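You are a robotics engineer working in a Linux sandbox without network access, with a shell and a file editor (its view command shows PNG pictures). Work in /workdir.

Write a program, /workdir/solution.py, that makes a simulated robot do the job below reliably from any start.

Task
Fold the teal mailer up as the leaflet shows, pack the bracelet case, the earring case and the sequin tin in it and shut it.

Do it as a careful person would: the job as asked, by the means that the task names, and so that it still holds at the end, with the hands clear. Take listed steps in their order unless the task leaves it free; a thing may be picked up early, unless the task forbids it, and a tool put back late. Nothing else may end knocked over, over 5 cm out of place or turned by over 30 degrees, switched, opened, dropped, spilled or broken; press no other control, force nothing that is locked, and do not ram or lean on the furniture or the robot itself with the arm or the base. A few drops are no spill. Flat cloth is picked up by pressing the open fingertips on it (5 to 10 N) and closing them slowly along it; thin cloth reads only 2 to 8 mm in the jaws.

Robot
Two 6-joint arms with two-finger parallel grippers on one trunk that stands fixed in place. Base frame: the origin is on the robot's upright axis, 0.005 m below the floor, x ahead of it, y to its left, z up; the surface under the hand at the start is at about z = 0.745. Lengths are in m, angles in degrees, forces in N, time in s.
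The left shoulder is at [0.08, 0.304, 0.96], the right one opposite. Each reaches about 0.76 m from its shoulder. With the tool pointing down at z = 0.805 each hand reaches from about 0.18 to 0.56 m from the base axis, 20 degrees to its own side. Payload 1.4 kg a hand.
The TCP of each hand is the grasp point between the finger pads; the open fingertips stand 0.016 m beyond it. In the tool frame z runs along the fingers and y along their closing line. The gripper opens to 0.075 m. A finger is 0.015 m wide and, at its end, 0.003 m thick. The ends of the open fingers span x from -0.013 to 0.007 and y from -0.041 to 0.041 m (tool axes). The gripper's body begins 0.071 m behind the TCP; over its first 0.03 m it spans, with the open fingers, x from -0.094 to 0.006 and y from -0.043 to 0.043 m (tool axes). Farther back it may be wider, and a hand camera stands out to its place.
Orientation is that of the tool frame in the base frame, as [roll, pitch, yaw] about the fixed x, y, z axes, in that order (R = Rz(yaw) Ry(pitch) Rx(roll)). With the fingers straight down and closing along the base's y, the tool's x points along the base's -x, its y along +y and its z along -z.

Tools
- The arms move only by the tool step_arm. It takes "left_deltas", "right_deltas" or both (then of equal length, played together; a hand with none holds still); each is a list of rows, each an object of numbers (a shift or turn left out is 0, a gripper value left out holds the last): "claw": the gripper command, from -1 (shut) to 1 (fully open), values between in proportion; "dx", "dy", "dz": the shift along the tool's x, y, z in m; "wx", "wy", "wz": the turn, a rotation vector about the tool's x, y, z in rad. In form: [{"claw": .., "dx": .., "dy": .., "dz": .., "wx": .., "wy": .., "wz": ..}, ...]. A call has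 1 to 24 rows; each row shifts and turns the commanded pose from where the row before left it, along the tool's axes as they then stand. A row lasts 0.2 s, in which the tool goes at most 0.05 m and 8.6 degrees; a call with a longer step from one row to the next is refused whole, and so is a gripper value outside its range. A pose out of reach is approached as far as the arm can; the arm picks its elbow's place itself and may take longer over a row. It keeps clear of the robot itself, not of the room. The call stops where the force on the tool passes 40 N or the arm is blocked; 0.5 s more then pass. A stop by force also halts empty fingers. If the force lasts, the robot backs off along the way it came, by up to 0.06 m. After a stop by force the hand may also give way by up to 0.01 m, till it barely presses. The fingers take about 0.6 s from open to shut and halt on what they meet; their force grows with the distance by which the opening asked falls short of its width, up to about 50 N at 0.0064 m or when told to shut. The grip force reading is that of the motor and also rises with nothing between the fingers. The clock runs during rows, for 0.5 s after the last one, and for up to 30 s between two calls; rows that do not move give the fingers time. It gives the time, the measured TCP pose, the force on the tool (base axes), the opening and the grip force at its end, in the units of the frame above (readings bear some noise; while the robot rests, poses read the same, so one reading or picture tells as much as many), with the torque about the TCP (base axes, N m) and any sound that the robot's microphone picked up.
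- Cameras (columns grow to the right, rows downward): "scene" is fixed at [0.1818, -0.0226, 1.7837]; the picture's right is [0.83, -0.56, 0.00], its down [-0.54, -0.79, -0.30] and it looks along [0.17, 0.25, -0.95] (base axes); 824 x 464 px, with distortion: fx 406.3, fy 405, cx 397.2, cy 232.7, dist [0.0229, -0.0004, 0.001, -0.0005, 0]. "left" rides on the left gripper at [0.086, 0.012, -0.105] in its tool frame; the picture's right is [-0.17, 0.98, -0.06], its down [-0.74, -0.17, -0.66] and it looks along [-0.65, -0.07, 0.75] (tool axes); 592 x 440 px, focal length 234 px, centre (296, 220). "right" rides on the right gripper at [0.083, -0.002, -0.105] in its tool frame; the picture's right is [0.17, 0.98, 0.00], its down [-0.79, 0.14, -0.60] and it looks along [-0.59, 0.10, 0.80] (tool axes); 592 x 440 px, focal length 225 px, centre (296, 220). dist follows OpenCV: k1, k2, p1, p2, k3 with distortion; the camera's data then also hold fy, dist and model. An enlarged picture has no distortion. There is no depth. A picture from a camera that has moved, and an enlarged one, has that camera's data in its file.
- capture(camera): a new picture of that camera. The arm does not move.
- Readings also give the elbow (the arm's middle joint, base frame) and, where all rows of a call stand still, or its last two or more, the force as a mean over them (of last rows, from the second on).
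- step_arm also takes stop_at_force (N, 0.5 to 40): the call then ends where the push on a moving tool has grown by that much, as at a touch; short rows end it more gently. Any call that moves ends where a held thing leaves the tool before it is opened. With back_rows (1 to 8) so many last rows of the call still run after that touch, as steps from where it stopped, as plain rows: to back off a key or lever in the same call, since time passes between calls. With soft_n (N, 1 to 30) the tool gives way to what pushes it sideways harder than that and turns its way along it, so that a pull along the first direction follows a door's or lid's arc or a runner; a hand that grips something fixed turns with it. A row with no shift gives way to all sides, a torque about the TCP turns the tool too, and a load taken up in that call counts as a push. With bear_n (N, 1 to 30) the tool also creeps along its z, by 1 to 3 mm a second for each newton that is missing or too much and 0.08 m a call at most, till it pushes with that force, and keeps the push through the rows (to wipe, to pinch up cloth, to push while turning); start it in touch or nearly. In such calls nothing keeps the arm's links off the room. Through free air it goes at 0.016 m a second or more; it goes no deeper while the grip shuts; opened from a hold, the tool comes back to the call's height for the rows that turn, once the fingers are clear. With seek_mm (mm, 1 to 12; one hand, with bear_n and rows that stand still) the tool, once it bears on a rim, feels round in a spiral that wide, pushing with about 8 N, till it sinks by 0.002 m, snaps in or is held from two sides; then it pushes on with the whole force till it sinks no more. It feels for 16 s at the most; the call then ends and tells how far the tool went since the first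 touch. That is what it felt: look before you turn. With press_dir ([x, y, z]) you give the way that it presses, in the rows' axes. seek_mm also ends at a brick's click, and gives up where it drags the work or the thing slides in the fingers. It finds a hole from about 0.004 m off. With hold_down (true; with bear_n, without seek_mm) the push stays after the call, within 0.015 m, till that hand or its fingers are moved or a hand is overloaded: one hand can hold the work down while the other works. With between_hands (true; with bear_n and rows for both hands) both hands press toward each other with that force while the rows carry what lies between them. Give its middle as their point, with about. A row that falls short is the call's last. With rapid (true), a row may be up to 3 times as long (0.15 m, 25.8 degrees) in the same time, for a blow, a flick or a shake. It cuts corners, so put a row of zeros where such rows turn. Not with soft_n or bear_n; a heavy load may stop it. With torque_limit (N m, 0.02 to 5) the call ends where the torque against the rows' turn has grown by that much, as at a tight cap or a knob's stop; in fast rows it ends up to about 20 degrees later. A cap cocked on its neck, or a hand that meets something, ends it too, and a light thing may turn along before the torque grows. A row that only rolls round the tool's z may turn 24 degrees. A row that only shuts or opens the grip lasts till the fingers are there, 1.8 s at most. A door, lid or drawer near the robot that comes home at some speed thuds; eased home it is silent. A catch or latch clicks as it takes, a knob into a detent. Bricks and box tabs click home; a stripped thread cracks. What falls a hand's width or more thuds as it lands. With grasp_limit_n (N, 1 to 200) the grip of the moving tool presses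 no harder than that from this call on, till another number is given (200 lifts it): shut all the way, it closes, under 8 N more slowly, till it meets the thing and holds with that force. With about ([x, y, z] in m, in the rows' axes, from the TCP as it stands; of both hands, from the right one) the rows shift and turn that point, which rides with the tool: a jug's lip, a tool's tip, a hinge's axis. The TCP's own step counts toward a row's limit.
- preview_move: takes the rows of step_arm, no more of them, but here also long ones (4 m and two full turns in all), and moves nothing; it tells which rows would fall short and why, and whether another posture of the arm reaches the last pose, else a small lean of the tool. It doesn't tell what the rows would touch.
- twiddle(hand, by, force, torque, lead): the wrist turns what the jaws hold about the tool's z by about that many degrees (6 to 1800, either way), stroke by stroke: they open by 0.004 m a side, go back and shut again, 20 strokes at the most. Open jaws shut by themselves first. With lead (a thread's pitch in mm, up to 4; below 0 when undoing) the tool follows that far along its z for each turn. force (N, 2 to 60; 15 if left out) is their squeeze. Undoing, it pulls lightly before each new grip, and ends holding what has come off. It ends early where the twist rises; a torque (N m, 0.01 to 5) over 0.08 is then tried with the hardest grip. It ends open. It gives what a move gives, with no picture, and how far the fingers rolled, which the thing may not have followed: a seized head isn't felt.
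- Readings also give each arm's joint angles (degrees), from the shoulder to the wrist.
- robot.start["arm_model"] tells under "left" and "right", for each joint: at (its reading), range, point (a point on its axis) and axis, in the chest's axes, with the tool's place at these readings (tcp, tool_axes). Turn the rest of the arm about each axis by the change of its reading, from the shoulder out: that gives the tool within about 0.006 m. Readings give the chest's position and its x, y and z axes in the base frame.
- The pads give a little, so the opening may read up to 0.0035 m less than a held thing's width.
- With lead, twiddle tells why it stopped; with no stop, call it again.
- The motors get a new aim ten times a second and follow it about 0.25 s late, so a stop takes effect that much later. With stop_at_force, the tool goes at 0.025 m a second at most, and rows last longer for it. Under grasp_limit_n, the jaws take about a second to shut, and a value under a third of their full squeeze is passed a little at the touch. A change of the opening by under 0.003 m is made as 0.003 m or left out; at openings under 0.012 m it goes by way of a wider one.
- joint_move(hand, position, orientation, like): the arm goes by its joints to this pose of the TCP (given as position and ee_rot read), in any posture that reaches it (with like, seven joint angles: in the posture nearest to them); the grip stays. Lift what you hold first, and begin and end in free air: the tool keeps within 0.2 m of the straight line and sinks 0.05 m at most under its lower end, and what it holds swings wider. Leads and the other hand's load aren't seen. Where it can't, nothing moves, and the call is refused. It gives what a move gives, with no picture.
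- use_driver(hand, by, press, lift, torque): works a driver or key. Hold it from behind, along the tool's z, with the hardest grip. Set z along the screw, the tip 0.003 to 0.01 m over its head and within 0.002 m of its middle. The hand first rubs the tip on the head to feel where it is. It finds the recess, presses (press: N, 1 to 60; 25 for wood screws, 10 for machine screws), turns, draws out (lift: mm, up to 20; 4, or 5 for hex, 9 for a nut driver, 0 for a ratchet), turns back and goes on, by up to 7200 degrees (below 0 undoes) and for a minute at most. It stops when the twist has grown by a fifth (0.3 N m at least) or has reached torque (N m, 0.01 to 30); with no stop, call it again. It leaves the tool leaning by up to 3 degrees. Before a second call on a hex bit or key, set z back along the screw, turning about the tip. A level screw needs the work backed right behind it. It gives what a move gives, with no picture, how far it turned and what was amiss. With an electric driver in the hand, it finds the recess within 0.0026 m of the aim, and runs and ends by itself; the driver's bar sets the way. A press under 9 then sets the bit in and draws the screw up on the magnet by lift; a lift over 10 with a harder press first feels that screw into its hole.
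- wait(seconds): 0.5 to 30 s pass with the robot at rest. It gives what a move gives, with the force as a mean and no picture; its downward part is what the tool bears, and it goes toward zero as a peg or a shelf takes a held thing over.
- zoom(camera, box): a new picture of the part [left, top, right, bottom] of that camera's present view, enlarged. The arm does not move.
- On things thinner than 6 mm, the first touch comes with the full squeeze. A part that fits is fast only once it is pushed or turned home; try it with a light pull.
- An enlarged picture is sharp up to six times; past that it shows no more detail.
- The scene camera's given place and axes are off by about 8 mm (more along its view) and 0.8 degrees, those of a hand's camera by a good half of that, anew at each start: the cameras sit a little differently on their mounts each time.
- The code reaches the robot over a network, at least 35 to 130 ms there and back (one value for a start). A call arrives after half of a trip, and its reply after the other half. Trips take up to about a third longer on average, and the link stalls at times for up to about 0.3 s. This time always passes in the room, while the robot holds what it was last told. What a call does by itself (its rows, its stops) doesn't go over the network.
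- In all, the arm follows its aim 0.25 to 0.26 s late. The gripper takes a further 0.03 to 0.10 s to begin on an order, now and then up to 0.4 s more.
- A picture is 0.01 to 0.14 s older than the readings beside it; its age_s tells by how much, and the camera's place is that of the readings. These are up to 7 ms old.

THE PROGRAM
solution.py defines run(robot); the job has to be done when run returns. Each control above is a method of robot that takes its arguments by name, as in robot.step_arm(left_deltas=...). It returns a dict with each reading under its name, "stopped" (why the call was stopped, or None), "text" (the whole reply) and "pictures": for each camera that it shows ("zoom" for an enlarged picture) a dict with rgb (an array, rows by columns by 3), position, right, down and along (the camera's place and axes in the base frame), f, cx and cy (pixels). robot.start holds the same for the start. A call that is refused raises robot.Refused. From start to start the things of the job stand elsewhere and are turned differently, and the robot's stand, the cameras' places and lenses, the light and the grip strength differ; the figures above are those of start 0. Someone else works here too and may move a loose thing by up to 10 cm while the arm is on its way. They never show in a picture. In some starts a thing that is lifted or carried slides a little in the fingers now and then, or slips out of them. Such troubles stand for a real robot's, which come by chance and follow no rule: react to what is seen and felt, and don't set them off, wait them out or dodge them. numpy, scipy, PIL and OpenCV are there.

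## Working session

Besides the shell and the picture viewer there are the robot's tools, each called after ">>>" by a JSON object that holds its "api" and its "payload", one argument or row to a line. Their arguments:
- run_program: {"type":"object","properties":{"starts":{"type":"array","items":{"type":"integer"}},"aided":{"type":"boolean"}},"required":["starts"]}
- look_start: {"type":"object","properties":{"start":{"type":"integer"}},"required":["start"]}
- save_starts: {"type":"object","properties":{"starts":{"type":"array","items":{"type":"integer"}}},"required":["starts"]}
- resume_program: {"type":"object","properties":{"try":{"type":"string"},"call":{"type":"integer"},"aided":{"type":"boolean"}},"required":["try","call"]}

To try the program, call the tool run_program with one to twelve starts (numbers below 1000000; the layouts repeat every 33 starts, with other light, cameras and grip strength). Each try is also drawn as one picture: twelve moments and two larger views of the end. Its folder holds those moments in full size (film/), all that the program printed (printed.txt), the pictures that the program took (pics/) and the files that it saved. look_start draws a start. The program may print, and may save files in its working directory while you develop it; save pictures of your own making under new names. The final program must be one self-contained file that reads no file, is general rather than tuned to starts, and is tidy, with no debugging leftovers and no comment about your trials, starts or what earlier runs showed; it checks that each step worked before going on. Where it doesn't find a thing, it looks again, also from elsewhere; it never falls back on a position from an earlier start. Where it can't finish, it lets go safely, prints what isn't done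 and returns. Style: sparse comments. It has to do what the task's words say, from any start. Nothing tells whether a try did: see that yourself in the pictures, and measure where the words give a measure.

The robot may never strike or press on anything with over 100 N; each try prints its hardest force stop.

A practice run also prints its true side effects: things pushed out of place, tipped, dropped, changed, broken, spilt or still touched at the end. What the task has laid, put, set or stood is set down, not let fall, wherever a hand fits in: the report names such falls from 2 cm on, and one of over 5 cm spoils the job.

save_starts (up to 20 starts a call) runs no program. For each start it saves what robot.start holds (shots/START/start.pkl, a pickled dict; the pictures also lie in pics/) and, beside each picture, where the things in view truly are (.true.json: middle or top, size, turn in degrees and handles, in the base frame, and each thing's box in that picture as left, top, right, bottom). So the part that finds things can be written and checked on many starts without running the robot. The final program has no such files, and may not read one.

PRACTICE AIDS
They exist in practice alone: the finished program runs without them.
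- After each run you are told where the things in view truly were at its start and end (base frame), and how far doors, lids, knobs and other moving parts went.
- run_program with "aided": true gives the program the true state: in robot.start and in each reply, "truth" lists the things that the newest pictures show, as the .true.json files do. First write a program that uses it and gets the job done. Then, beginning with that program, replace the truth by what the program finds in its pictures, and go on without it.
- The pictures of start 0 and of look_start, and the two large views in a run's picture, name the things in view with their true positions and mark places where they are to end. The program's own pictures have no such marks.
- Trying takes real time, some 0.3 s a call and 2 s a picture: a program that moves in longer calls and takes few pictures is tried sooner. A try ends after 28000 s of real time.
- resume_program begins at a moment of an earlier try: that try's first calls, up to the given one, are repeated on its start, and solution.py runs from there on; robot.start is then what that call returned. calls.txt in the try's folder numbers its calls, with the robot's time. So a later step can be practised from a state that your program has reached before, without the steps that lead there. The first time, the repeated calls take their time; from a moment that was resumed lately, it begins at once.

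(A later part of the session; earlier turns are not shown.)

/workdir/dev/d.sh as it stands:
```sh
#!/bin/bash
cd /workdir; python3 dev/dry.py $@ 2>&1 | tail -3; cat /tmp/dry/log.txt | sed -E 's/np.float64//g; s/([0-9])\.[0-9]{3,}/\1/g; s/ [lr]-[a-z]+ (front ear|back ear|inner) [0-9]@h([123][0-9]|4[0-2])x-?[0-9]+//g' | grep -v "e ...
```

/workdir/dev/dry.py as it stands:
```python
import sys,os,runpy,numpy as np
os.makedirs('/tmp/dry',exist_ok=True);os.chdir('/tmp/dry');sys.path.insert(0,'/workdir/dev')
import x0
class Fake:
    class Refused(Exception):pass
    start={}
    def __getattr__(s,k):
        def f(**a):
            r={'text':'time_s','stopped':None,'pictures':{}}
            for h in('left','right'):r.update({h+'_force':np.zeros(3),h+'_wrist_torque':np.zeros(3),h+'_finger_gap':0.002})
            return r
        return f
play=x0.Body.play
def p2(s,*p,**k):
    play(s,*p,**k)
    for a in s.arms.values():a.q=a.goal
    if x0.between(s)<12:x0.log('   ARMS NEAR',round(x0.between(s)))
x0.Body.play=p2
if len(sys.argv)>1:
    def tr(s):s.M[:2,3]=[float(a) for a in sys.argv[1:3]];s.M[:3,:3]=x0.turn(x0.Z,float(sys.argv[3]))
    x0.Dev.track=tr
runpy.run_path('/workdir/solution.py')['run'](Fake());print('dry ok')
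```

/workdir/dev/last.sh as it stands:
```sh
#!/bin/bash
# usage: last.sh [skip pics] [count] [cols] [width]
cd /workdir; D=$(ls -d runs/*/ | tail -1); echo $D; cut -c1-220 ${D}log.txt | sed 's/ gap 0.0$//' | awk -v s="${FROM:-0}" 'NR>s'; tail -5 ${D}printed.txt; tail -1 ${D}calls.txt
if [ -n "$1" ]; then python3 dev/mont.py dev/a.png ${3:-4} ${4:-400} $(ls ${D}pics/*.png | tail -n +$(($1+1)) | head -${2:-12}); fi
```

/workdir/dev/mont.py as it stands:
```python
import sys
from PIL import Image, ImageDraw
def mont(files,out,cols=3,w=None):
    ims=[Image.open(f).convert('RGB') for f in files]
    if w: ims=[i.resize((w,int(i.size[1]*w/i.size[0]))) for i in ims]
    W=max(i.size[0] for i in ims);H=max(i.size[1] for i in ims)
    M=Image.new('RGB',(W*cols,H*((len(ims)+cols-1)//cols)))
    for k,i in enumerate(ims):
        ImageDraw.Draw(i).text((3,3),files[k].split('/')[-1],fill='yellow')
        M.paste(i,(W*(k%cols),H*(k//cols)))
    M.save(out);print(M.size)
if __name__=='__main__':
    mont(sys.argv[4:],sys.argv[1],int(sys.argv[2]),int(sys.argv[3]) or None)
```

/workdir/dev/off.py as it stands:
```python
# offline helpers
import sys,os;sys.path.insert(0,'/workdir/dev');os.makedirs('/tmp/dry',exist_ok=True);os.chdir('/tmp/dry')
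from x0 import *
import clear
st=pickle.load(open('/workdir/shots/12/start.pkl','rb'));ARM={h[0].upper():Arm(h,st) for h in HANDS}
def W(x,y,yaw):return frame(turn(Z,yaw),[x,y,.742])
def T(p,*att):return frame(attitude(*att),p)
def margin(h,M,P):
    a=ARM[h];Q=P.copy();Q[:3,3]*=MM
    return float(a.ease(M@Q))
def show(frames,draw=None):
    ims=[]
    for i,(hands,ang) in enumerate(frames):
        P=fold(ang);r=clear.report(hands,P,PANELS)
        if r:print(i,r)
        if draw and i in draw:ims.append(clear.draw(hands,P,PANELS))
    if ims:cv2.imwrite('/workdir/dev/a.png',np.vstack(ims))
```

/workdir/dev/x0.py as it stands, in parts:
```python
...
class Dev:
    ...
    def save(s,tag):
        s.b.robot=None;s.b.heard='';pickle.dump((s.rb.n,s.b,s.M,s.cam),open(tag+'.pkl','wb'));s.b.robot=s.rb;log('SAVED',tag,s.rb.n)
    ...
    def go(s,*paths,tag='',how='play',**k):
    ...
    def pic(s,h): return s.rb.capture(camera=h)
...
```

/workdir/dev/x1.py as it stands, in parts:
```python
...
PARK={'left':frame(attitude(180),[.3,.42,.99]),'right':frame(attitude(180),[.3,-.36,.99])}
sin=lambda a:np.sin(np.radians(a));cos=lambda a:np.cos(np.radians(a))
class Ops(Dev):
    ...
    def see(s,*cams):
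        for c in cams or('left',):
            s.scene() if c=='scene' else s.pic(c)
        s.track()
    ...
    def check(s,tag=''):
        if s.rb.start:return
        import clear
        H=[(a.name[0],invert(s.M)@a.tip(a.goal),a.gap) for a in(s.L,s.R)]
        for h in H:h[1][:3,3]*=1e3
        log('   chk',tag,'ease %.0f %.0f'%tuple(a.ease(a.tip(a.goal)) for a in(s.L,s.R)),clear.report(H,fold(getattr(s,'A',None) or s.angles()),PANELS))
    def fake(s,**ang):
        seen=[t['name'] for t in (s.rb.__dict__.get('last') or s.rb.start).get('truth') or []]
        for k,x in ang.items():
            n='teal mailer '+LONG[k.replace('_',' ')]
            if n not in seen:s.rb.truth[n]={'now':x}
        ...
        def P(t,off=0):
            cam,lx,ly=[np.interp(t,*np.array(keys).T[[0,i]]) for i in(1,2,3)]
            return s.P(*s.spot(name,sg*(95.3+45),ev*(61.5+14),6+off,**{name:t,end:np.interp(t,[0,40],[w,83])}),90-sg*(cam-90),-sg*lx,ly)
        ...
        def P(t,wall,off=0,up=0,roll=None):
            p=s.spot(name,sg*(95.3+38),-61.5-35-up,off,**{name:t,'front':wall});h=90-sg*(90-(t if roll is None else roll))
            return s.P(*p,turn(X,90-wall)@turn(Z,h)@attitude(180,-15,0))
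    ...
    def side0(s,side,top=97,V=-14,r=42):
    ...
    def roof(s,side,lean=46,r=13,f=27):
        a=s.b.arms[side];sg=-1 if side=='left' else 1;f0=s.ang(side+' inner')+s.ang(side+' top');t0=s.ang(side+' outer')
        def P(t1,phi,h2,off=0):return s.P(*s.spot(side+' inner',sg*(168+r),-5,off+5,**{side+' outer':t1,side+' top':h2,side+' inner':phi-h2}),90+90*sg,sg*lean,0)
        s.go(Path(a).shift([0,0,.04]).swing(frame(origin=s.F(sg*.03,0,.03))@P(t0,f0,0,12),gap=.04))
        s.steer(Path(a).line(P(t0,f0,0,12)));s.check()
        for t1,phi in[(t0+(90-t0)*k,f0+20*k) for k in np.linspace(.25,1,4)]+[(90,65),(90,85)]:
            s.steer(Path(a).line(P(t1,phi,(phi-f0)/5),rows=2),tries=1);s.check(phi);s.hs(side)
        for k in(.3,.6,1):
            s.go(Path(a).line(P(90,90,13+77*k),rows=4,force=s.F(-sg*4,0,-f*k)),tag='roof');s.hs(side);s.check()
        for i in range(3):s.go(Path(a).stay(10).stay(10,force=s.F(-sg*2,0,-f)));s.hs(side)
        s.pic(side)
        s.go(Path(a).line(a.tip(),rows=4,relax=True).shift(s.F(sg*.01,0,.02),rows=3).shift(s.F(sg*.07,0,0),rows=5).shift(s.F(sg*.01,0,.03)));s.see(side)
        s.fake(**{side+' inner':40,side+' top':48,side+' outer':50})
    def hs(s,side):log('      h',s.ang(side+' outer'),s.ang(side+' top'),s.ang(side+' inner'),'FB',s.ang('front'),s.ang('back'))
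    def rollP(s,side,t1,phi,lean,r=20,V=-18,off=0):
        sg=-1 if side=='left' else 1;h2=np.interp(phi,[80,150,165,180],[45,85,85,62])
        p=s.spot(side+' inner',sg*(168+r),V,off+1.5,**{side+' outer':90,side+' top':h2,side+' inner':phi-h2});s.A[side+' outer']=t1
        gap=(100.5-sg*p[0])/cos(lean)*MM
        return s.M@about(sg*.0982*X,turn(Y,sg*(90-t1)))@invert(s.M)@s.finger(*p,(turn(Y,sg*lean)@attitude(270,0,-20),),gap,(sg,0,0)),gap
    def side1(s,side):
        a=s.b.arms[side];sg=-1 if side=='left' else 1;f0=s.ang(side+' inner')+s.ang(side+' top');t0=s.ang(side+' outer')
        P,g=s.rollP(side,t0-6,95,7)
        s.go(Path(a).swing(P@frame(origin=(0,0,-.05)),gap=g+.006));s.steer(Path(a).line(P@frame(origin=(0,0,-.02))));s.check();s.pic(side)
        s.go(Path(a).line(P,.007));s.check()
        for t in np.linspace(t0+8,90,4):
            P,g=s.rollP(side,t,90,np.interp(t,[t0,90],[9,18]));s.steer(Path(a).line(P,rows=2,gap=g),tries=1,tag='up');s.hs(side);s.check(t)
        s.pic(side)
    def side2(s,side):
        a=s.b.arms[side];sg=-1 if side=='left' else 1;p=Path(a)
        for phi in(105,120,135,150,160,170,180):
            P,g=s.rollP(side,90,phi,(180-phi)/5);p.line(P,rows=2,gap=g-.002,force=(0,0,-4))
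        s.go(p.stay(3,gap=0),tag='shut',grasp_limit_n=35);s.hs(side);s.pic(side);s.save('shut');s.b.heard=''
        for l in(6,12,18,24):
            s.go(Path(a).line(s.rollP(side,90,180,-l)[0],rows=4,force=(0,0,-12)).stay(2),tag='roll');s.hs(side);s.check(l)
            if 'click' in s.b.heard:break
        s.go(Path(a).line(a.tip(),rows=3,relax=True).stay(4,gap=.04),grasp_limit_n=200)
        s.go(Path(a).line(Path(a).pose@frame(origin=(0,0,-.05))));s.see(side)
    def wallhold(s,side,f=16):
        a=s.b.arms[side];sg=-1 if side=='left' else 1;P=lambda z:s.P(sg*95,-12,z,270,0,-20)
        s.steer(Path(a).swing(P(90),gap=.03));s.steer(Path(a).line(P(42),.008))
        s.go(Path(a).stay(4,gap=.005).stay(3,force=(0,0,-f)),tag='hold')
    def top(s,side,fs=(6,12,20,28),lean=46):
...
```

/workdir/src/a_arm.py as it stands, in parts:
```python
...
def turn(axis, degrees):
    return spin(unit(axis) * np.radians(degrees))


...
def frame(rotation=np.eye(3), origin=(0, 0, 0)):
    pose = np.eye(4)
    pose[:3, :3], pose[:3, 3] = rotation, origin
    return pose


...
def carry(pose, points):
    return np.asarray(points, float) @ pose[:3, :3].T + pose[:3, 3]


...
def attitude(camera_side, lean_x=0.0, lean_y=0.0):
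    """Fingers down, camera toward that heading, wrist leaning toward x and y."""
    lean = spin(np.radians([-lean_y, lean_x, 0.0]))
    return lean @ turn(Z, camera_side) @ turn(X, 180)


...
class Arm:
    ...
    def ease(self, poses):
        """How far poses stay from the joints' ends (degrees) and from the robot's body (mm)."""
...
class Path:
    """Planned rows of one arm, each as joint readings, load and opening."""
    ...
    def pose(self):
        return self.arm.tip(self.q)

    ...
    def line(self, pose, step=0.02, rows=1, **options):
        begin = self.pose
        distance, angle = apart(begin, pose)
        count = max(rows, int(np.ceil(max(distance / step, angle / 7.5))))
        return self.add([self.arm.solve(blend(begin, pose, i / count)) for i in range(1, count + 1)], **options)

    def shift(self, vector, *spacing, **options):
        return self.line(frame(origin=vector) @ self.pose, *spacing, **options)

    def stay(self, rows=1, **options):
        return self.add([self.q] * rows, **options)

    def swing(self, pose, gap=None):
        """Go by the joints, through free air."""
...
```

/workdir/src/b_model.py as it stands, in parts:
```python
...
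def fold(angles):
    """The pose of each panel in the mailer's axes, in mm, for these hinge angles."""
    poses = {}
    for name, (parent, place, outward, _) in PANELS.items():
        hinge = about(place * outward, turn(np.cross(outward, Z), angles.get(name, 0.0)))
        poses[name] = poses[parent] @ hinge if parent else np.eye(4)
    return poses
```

```bash
cd /workdir && dev/last.sh; python3 dev/mont.py dev/a.png 3 450 $(ls $(ls -d runs/*/ | tail -1)pics/*.png | tail -9)
```

```text
runs/071_start12/
#421 hold l at-95,-12,42 err1,0,-2 F-1,-1,16 g 8.8 40.9
  #422 419,115,742 y-94 B=88 F=88 L=-9 Lfe=90 Li=104 Lo=90 Lt=76 Rbe=81 Rfe=78 Ri=11
#425 around r at221,-14,10 err-1,-1,1 F2,-2,2 g 24.2 0.1
#426 grip r at202,-14,51 err1,2,1 F0,-1,-3 g 2.2 20.1
#434 up r at77,-14,122 err3,0,2 F10,-3,-3 g 2.2 20.6
  #435 418,115,743 y-95 F=88 Li=104 Lo=90 Lt=76 Rbe=90 Rfe=90 Ri=13 Ro=90 Rt=3
  #438 418,115,742 y-95 B=88 F=88 L=-9 Lbe=90 Li=104 Lo=90 Lt=76 Ri=13 Ro=42 Rt=1
SAVED side0 438
    s.steer(Path(a).line(P(t0,f0,0,12)));s.check()
            ~~~~~~~~~~~~^^^^^^^^^^^^^^^
  File "a_arm", line 246, in line
  File "a_arm", line 179, in solve
x0.OutOfReach: the right hand cannot reach [0.396, -0.075, 0.809]
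439 665.1 s step_arm
(1350, 668)
```

```bash
cd /workdir && python3 - <<'E'
s=open('/workdir/dev/x1.py').read()
s=s.replace("""side+' inner':phi-h2}),90+90*sg,sg*lean,0)
""","""side+' inner':phi-h2}),turn(Z,yaw)@attitude(90+90*sg,sg*lean,0))
        for yaw in(0,8,-8,16,-16,24,-24):
            if min(a.ease(P(t0,f0,0,12)),a.ease(P(90,90,90)))>10:break
        log('roof yaw',yaw)
""").replace("@P(t0,f0,0,12),gap=.04))","@P(t0,f0,0,12),gap=.025))")
open('/workdir/dev/x1.py','w').write(s)
E
cat > solution.py <<'E'
import sys;sys.path.insert(0,'/workdir/dev')
from x1 import *
def run(robot):
    s=d=Ops(robot,'071_start12/side0.pkl');L,R,F=d.L,d.R,d.F
    d.fake(front=88,tuck=17,left_inner=103,left_top=77,left_outer=90,right_inner=13,right_outer=42,back=88,lid=-8,left_back_ear=90,right_back_ear=81,left_front_ear=90,right_front_ear=78)
    s.roof('right');s.save('roofed');s.side1('right');s.side2('right');s.save('right')
E
dev/d.sh | grep -v '  h '
```

```text
  File "a_arm", line 246, in line
  File "a_arm", line 179, in solve
x0.OutOfReach: the right hand cannot reach [0.387, 0.028, 0.804]
roof yaw 24
   chk  ease 51 30 l-left outer 1@h23x7 l-left top 0@h27x7 r-right inner 5@h58x8
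   chk 18.0 ease 51 25 l-left outer 1@h23x7 l-left top 0@h27x7
   chk 23.0 ease 51 22 l-left outer 1@h23x7 l-left top 0@h27x7
   chk 28.0 ease 51 19 l-left outer 1@h23x7 l-left top 0@h27x7
   chk 33.0 ease 51 16 l-left outer 1@h23x7 l-left top 0@h27x7
   chk 65 ease 51 15 l-left outer 1@h23x7 l-left top 0@h27x7 r-right wing 6@h80x-31
   chk 85 ease 51 14 l-left outer 1@h23x7 l-left top 0@h27x7 r-right wing 5@h80x-31
   chk  ease 51 14 l-left outer 1@h23x7 l-left top 0@h27x7 r-right wing 4@h80x-31
   chk  ease 51 13 l-left outer 1@h23x7 l-left top 0@h27x7 r-right wing 4@h80x-34
   chk  ease 51 13 l-left outer 1@h23x7 l-left top 0@h27x7 r-right wing 3@h80x-31
SAVED roofed 455
   chk  ease 51 32 l-left outer 1@h23x7 l-left top 0@h27x7
   chk 58.0 ease 51 42 l-left outer 1@h23x7 l-left top 0@h27x7
   chk 68 ease 51 50 l-left outer 1@h23x7 l-left top 0@h27x7
   chk 79 ease 51 59 l-left outer 1@h23x7 l-left top 0@h27x7
   chk 90.0 ease 51 62 l-left outer 1@h23x7 l-left top 0@h27x7
SAVED shut 466
   chk 6 ease 51 38 l-left outer 1@h23x7 l-left top 0@h27x7 r-right outer 1@h20x7 r-right top 0@h20x7
   chk 12 ease 51 28 l-left outer 1@h23x7 l-left top 0@h27x7 r-right outer 1@h17x7 r-right top 1@h23x7
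   ARMS NEAR -5
   chk 18 ease 51 18 l-left outer 1@h23x7 l-left top 0@h27x7 r-right outer 1@h17x7 r-right top 1@h20x7 hands 19
   ARMS NEAR -28
   chk 24 ease 51 4 l-left outer 1@h23x7 l-left top 0@h27x7 r-right top 1@h20x7 hands 2
   ARMS NEAR -28
```

```bash
cd /workdir && python3 - <<'E'
s=open('/workdir/dev/x1.py').read()
s=s.replace("s.save('shut');s.b.heard=''","s.save('shut');s.b.heard='';s.letgo(s.R if a is s.L else s.L)")
s=s.replace("s.go(Path(a).line(Path(a).pose@frame(origin=(0,0,-.05))));s.see(side)","s.go(Path(a).line(s.P(sg*92,-18,95,270,0,-20)));s.see(side)")
s+='''    def letgo(s,a):
        s.go(Path(a).line(a.tip(),rows=3,relax=True).stay(3,gap=max(a.gap,.035)).shift([0,0,.105+s.M[2,3]-a.tip()[2,3]]).swing(PARK[a.name]))
'''
s=s.replace(">10:break\n        log('roof",">5:break\n        log('roof")
open('/workdir/dev/x1.py','w').write(s)
E
dev/d.sh | grep -v '  h '| grep -v chk
```

```text
dry ok
roof yaw 24
SAVED roofed 455
SAVED shut 466
SAVED right 474
```

>>> {"api": "resume_program", "payload": {
  "try": "071_start12",
  "call": 438,
  "aided": true
}}

```text
start 12: the program ran to its end; ended at 723 s after 36 calls; force stops 0; side effects: none; picture: runs/072_start12/film.png
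truly, at the start (base frame, m): teal mailer middle [0.4, 0.095, 0.742], turned -98.0 degrees; bracelet case middle [0.498, -0.207, 0.758], turned 96.0 degrees; teal mailer inside top [0.404, 0.094, 0.744], turned -98.0 degrees; earring case middle [0.388, -0.193, 0.758], turned 134.0 degrees; sequin tin middle [0.317, -0.218, 0.758], turned -92.0 degrees; teal mailer front wall middle [0.308, 0.107, 0.742], turned to 0.0 degrees (shut 90.0, open 0.0); teal mailer left front ear middle [0.326, 0.228, 0.742], turned to -0.0 degrees (shut 90.0, open 0.0); teal mailer right front ear middle [0.293, -0.014, 0.742], turned to -0.0 degrees (shut 90.0, open 0.0); teal mailer left outer wall middle [0.418, 0.223, 0.742], turned to 0.0 degrees (shut 90.0, open 0.0); teal mailer right outer wall middle [0.383, -0.034, 0.742], turned to 0.0 degrees (shut 90.0, open 0.0); teal mailer back wall middle [0.492, 0.082, 0.742], turned to -0.0 degrees (shut 90.0, open 0.0); teal mailer left wall top middle [0.422, 0.258, 0.742], turned to 0.0 degrees (shut 90.0, open 0.0); teal mailer right wall top middle [0.378, -0.069, 0.742], turned to 0.0 degrees (shut 90.0, open 0.0); teal mailer right inner wall middle [0.373, -0.103, 0.742], turned to 0.0 degrees (shut 90.0, open 0.0); order board middle [0.418, -0.208, 0.745], turned -89.0 degrees; teal mailer left inner wall middle [0.427, 0.292, 0.742], turned to 0.0 degrees (shut 90.0, open 0.0)
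truly, at the end (base frame, m): teal mailer middle [0.419, 0.119, 0.742], turned -96.0 degrees; bracelet case middle [0.498, -0.207, 0.758], turned 96.0 degrees; teal mailer inside top [0.423, 0.119, 0.744], turned -96.0 degrees; earring case middle [0.388, -0.193, 0.758], turned 134.0 degrees; sequin tin middle [0.317, -0.218, 0.758], turned -92.0 degrees; teal mailer right inner wall middle [0.408, 0.012, 0.812], turned to 42.8 degrees (shut 90.0, open 0.0); teal mailer right wall top middle [0.405, -0.016, 0.795], turned to 58.2 degrees (shut 90.0, open 0.0); teal mailer right front ear middle [0.374, 0.026, 0.773], turned to 85.5 degrees (shut 90.0, open 0.0); teal mailer right outer wall middle [0.407, 0.002, 0.767], turned to 51.7 degrees (shut 90.0, open 0.0); teal mailer right back ear middle [0.444, 0.019, 0.773], turned to 85.7 degrees (shut 90.0, open 0.0); teal mailer right lid wing middle [0.482, 0.002, 0.865], turned to 0.1 degrees (shut 90.0, open 0.0); teal mailer front wall middle [0.356, 0.125, 0.773], turned to 88.1 degrees (shut 90.0, open 0.0); teal mailer lid middle [0.493, 0.112, 0.864], turned to -9.2 degrees (shut 90.0, open 0.0); teal mailer back wall middle [0.481, 0.113, 0.774], turned to 88.3 degrees (shut 90.0, open 0.0); teal mailer tuck flap middle [0.5, 0.111, 0.95], turned to 18.6 degrees (shut 90.0, open 0.0); teal mailer left wall top middle [0.428, 0.214, 0.806], turned to 76.3 degrees (shut 90.0, open 0.0)
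truly, parts that move: teal mailer front wall turns from 90 (shut) to 0 (open) degrees: 0 at the start, 0 to 88.1 on the way, 88.1 at the end; teal mailer left front ear turns from 90 (shut) to 0 (open) degrees: -0 at the start, -0 to 90 on the way, 89.6 at the end; teal mailer right front ear turns from 90 (shut) to 0 (open) degrees: -0 at the start, -0 to 90.1 on the way, 85.5 at the end; teal mailer left outer wall turns from 90 (shut) to 0 (open) degrees: 0 at the start, 0 to 90.4 on the way, 89.8 at the end; teal mailer right outer wall turns from 90 (shut) to 0 (open) degrees: 0 at the start, 0 to 90.4 on the way, 51.7 at the end; teal mailer back wall turns from 90 (shut) to 0 (open) degrees: -0 at the start, -0 to 88.3 on the way, 88.3 at the end; teal mailer left wall top turns from 90 (shut) to 0 (open) degrees: 0 at the start, 0 to 76.5 on the way, 76.3 at the end; teal mailer right wall top turns from 90 (shut) to 0 (open) degrees: 0 at the start, 0 to 99.2 on the way, 58.2 at the end
```

```bash
cd /workdir && dev/last.sh; python3 dev/mont.py dev/a.png 3 450 $(ls $(ls -d runs/*/ | tail -1)pics/*.png | tail -6)
```

```text
runs/072_start12/
roof yaw 24
      h 58.6 1.2 12.9 FB 87.7 88.0
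      h 72.6 1.2 12.9 FB 87.7 88.0
      h 85.3 1.6 12.9 FB 87.7 88.0
      h 90.4 7.2 19.4 FB 87.7 88.0
      h 90.4 13.6 26.8 FB 87.7 88.0
      h 90.4 24.0 26.8 FB 87.7 88.0
#447 roof r at81,-5,73 err-14,-7,-6 F-0,0,6 g 25.4 0.0
      h 90.4 70.8 21.4 FB 87.7 88.0
#448 roof r at79,-5,71 err-13,-6,-11 F3,-4,18 g 25.4 0.1
      h 76.0 85.5 23.0 FB 87.7 88.0
#449 roof r at78,-5,68 err-10,-7,-13 F2,-4,28 g 25.6 0.5
      h 76.1 86.2 22.2 FB 87.8 88.0
      h 76.2 86.5 21.7 FB 87.9 88.0
      h 76.2 86.6 21.7 FB 87.9 88.0
      h 76.2 86.6 21.7 FB 88.0 88.0
  #453 419,115,742 y-95 Lbe=90 Lfe=90 Li=104 Lo=90 Lt=76 Rbe=88 Rfe=88 Ri=22 Ro=76 Rt=87
  #455 419,115,742 y-95 F=88 Lbe=90 Lfe=90 Li=104 Lo=90 Lt=76 Ri=13 Ro=44 Rt=51
SAVED roofed 455
  #458 419,115,742 y-95 F=88 Lbe=90 Li=104 Lo=90 Lt=76 Rbe=85 Rfe=84 Ri=13 Ro=44 Rt=50
#460 up r at130,-18,59 err-1,1,0 F1,-0,-2 g 28.4 0.1
      h 64.9 59.2 14.2 FB 88.0 88.0
#461 up r at116,-18,64 err3,1,1 F1,0,-2 g 28.4 0.0
      h 74.3 58.4 14.2 FB 88.0 88.0
#462 up r at101,-18,66 err0,0,0 F4,-3,1 g 28.4 0.0
      h 87.6 58.3 14.2 FB 88.0 88.0
#463 up r at87,-18,64 err0,0,1 F4,-3,1 g 28.4 0.1
      h 90.3 70.6 15.7 FB 88.0 88.0
  #464 419,115,742 y-95 F=88 Lbe=90 Li=104 Lo=90 Lt=76 Rbe=90 Rfe=90 Ri=16 Ro=90 Rt=70
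#465 shut r at96,-18,46 err-2,-0,4 F5,-3,7 g 13.0 36.2
      h 89.8 99.2 60.6 FB 88.0 88.0
  #466 419,115,742 y-95 F=88 Lbe=90 Li=104 Lo=90 Lt=76 Rbe=90 Rfe=90 Ri=61 Ro=90 Rt=99
SAVED shut 466
#468 roll r at96,-18,47 err-2,-2,1 F6,-2,14 g 14.6 37.3
      h 89.9 98.7 61.1 FB 88.1 88.3
#469 roll r at96,-18,47 err-3,-1,1 F7,-3,14 g 16.6 37.0
      h 90.4 96.9 63.0 FB 88.1 88.3
#470 roll r at96,-18,48 err-3,-2,0 F8,-1,14 g 18.4 37.9
      h 90.4 96.8 63.0 FB 88.1 88.3
#471 roll r at96,-18,48 err-4,-2,1 F7,-0,13 g 19.6 36.6
      h 90.4 96.6 63.2 FB 88.1 88.3
  #474 419,119,742 y-96 B=88 F=88 L=-9 Lt=76 Rbe=86 Rfe=86 Ri=43 Ro=52 Rt=58 T=19
SAVED right 474
474 722.5 s capture
(1350, 668)
```

```bash
cd /workdir
python3 - <<'E'
s=open('/workdir/dev/x1.py').read()
i=s.index("    def side2(");j=s.index("    def wallhold(")
s=s[:i]+'''    def side2(s,side):
        a=s.b.arms[side];sg=-1 if side=='left' else 1;p=Path(a);s.b.heard=''
        Q=lambda l,z:s.P(sg*95.5,-18,z,turn(Y,-sg*l)@attitude(270,0,-20))
        for phi in(105,120,135,150,160,170,180):
            P,g=s.rollP(side,90,phi,np.interp(phi,[90,150,180],[18,-6,0]));p.line(P,rows=2,gap=g-.002,force=(0,0,-3*sin(phi)))
        s.go(p.stay(3,gap=0),tag='shut',grasp_limit_n=35);s.hs(side);s.pic(side);s.save('shut');s.letgo(s.R if a is s.L else s.L)
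        if 'click' not in s.b.heard:
            s.go(Path(a).stay(2,gap=.015,relax=True).line(Q(0,48),rows=4).stay(2),tag='up');s.hs(side);s.go(Path(a).stay(3,gap=0),tag='regrip');s.hs(side)
        for l in(6,12,18,24):
            if 'click' in s.b.heard:break
            s.go(Path(a).line(Q(l,47),rows=4,force=(0,0,-12)).stay(2),tag='roll');s.hs(side);s.check(l)
        s.go(Path(a).line(a.tip(),rows=3,relax=True).stay(4,gap=.04),grasp_limit_n=200)
        s.go(Path(a).line(s.P(sg*92,-18,95,270,0,-20)));s.see(side)
'''+s[j:]
s=s.replace("def rollP(s,side,t1,phi,lean,r=20","def rollP(s,side,t1,phi,lean,r=44")
open('/workdir/dev/x1.py','w').write(s)
E
cat > solution.py <<'E'
import sys;sys.path.insert(0,'/workdir/dev')
from x1 import *
def run(robot):
    s=d=Ops(robot,'072_start12/roofed.pkl');L,R,F=d.L,d.R,d.F
    d.fake(front=88,tuck=17,left_inner=103,left_top=77,left_outer=90,right_inner=13,right_outer=44,right_top=50,back=88,lid=-8,left_back_ear=90,right_back_ear=81,left_front_ear=90,right_front_ear=78)
    s.side1('right');s.side2('right');s.save('right')
E
dev/d.sh | grep -v '  h '| grep -v chk
```

```text
dry ok
SAVED shut 466
SAVED right 476
```

>>> {"api": "resume_program", "payload": {
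  "try": "072_start12",
  "call": 455,
  "aided": true
}}

```text
start 12: the program ran to its end; ended at 723 s after 19 calls; force stops 0; side effects: none; picture: runs/073_start12/film.png
truly, at the start (base frame, m): teal mailer middle [0.4, 0.095, 0.742], turned -98.0 degrees; bracelet case middle [0.498, -0.207, 0.758], turned 96.0 degrees; teal mailer inside top [0.404, 0.094, 0.744], turned -98.0 degrees; earring case middle [0.388, -0.193, 0.758], turned 134.0 degrees; sequin tin middle [0.317, -0.218, 0.758], turned -92.0 degrees; teal mailer front wall middle [0.308, 0.107, 0.742], turned to 0.0 degrees (shut 90.0, open 0.0); teal mailer left front ear middle [0.326, 0.228, 0.742], turned to -0.0 degrees (shut 90.0, open 0.0); teal mailer right front ear middle [0.293, -0.014, 0.742], turned to -0.0 degrees (shut 90.0, open 0.0); teal mailer left outer wall middle [0.418, 0.223, 0.742], turned to 0.0 degrees (shut 90.0, open 0.0); teal mailer right outer wall middle [0.383, -0.034, 0.742], turned to 0.0 degrees (shut 90.0, open 0.0); teal mailer back wall middle [0.492, 0.082, 0.742], turned to -0.0 degrees (shut 90.0, open 0.0); teal mailer left wall top middle [0.422, 0.258, 0.742], turned to 0.0 degrees (shut 90.0, open 0.0); teal mailer right wall top middle [0.378, -0.069, 0.742], turned to 0.0 degrees (shut 90.0, open 0.0); teal mailer right inner wall middle [0.373, -0.103, 0.742], turned to 0.0 degrees (shut 90.0, open 0.0); order board middle [0.418, -0.208, 0.745], turned -89.0 degrees; teal mailer left inner wall middle [0.427, 0.292, 0.742], turned to 0.0 degrees (shut 90.0, open 0.0)
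truly, at the end (base frame, m): teal mailer middle [0.429, 0.142, 0.742], turned -96.0 degrees; bracelet case middle [0.498, -0.207, 0.758], turned 96.0 degrees; teal mailer inside top [0.433, 0.141, 0.744], turned -96.0 degrees; earring case middle [0.388, -0.193, 0.758], turned 134.0 degrees; sequin tin middle [0.317, -0.218, 0.758], turned -92.0 degrees; teal mailer right wall top middle [0.42, 0.047, 0.806], turned to 75.2 degrees (shut 90.0, open 0.0); teal mailer right front ear middle [0.385, 0.05, 0.773], turned to 89.6 degrees (shut 90.0, open 0.0); teal mailer right outer wall middle [0.42, 0.044, 0.774], turned to 89.7 degrees (shut 90.0, open 0.0); teal mailer right inner wall middle [0.42, 0.051, 0.776], turned to 103.9 degrees (shut 90.0, open 0.0); teal mailer right back ear middle [0.454, 0.044, 0.773], turned to 89.6 degrees (shut 90.0, open 0.0); teal mailer right lid wing middle [0.492, 0.025, 0.865], turned to 0.1 degrees (shut 90.0, open 0.0); teal mailer front wall middle [0.367, 0.148, 0.773], turned to 89.0 degrees (shut 90.0, open 0.0); teal mailer lid middle [0.502, 0.135, 0.864], turned to -9.2 degrees (shut 90.0, open 0.0); teal mailer back wall middle [0.491, 0.136, 0.774], turned to 88.9 degrees (shut 90.0, open 0.0); teal mailer tuck flap middle [0.509, 0.134, 0.951], turned to 18.6 degrees (shut 90.0, open 0.0); teal mailer left wall top middle [0.438, 0.236, 0.806], turned to 76.3 degrees (shut 90.0, open 0.0)
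truly, parts that move: teal mailer front wall turns from 90 (shut) to 0 (open) degrees: 0 at the start, 0 to 89 on the way, 89 at the end; teal mailer left front ear turns from 90 (shut) to 0 (open) degrees: -0 at the start, -0 to 89.6 on the way, 89.6 at the end; teal mailer right front ear turns from 90 (shut) to 0 (open) degrees: -0 at the start, -0 to 90.1 on the way, 89.6 at the end; teal mailer left outer wall turns from 90 (shut) to 0 (open) degrees: 0 at the start, 0 to 89.9 on the way, 89.9 at the end; teal mailer right outer wall turns from 90 (shut) to 0 (open) degrees: 0 at the start, 0 to 90.4 on the way, 89.7 at the end; teal mailer back wall turns from 90 (shut) to 0 (open) degrees: -0 at the start, -0 to 88.9 on the way, 88.9 at the end; teal mailer left wall top turns from 90 (shut) to 0 (open) degrees: 0 at the start, 0 to 76.4 on the way, 76.3 at the end; teal mailer right wall top turns from 90 (shut) to 0 (open) degrees: 0 at the start, 0 to 86.6 on the way, 75.2 at the end
```

```bash
cd /workdir && dev/last.sh; python3 dev/mont.py dev/a.png 3 450 $(ls $(ls -d runs/*/ | tail -1)pics/*.png | tail -3)
```

```text
runs/073_start12/
  #458 419,115,742 y-95 F=88 Lbe=90 Lfe=90 Li=104 Lo=90 Lt=76 Rbe=85 Rfe=84 Ri=13 Ro=44 Rt=51
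#460 up r at119,-18,65 err-2,1,-1 F1,-1,-3 g 52.4 0.4
      h 65.4 63.0 16.3 FB 88.0 88
#461 up r at104,-18,67 err2,1,0 F1,-2,-2 g 52.4 0.0
      h 74.3 62.8 16.2 FB 88.0 88
#462 up r at89,-18,65 err-0,0,1 F4,-2,0 g 52.4 0.0
      h 85.0 64.0 16.2 FB 88.0 88
#463 up r at75,-18,60 err1,-1,-0 F5,-4,1 g 55.4 0.1
      h 90.1 71.9 17.6 FB 88.0 88
  #464 419,115,742 y-95 F=88 Lbe=90 Lfe=90 Li=104 Lo=90 Lt=76 Rbe=90 Rfe=90 Ri=18 Ro=90 Rt=72
#465 shut r at96,-18,22 err-2,1,13 F-0,0,5 g 13.2 30.7
      h 90.4 72.6 98.9 FB 88.0 88
  #466 419,115,742 y-94 F=88 Lbe=90 Lfe=90 Li=104 Lo=90 Lt=76 Rbe=90 Rfe=90 Ri=99 Ro=90 Rt=72
SAVED shut 466
#468 up r at96,-18,48 err1,-1,-4 F-0,-1,-3 g 14.8 1.2
      h 89.2 74.6 96.1 FB 88.0 88.3
#469 regrip r at96,-18,48 err3,-2,-3 F1,1,0 g 9.2 32.4
      h 89.9 69.5 109.1 FB 88.0 88.3
#470 roll r at96,-18,47 err-9,-2,-14 F5,-2,5 g 9.2 38.3
      h 90.4 76.3 103.9 FB 87.8 87.9
  #471 !! heard: click, click
#471 roll r at96,-18,47 err-21,0,-11 F6,-2,6 g 10.4 39.2
      h 90.4 79.5 100.8 FB 87.9 88.0
  #474 429,142,742 y-96 B=89 F=89 L=-9 Lt=76 Rbe=90 Rfe=90 Ri=104 Ro=90 Rt=75 T=19
SAVED right 474
474 723.1 s capture
(1350, 334)
```

```bash
cd /workdir
cat > /tmp/t.py <<'E'
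exec(open('/workdir/dev/off.py').read())
import itertools
def G(lid,t,U,cam,lu,r=44):
    Q=fold({'back':89,'lid':lid,'tuck':t})['tuck'];return frame(turn(X,lid+t-1)@attitude(cam,lu,0),carry(Q,[U,243.9+r,0]))
for x,y,yaw in((.429,.142,-96),(.38,.14,-90),(.48,.14,-90)):
  M=W(x,y,yaw);o=[]
  for h,cam,lu in itertools.product('LR',(0,180),(-45,-30,-15,0,15,30,45)):
    U=np.sign(lu)*35
    e=[round(margin(h,M,G(l,t,U,cam,lu,r))) for l,t,r in((-9,19,75),(-9,19,44),(-12,60,44),(-20,100,44),(-30,125,44))];o.append((min(e),h,cam,lu,e))
  print(x,y,yaw,*sorted(o)[::-1][:4],sep='\n  ')
E
python3 /tmp/t.py
```

```text
0.429
  0.142
  -96
  (5, 'R', 0, 45, [16, 26, 58, 27, 5])
  (-6, 'L', 0, -45, [6, 12, 32, 25, -6])
  (-8, 'R', 0, 30, [-8, -8, 62, 36, 9])
  (-8, 'R', 0, 15, [-8, -8, 43, 36, 14])
0.38
  0.14
  -90
  (-1, 'R', 0, 45, [33, 40, 56, 22, -1])
  (-8, 'R', 0, 30, [-8, -8, 60, 30, 3])
  (-8, 'R', 0, 15, [-8, -8, 57, 38, 8])
  (-13, 'R', 0, 0, [-13, -10, -8, 20, 16])
0.48
  0.14
  -90
  (1, 'L', 0, -45, [5, 12, 30, 26, 1])
  (-7, 'L', 0, -30, [2, 10, 25, 21, -7])
  (-8, 'R', 180, 30, [-8, -8, 1, 18, 11])
  (-8, 'R', 0, 45, [-8, -8, 52, 32, 12])
```

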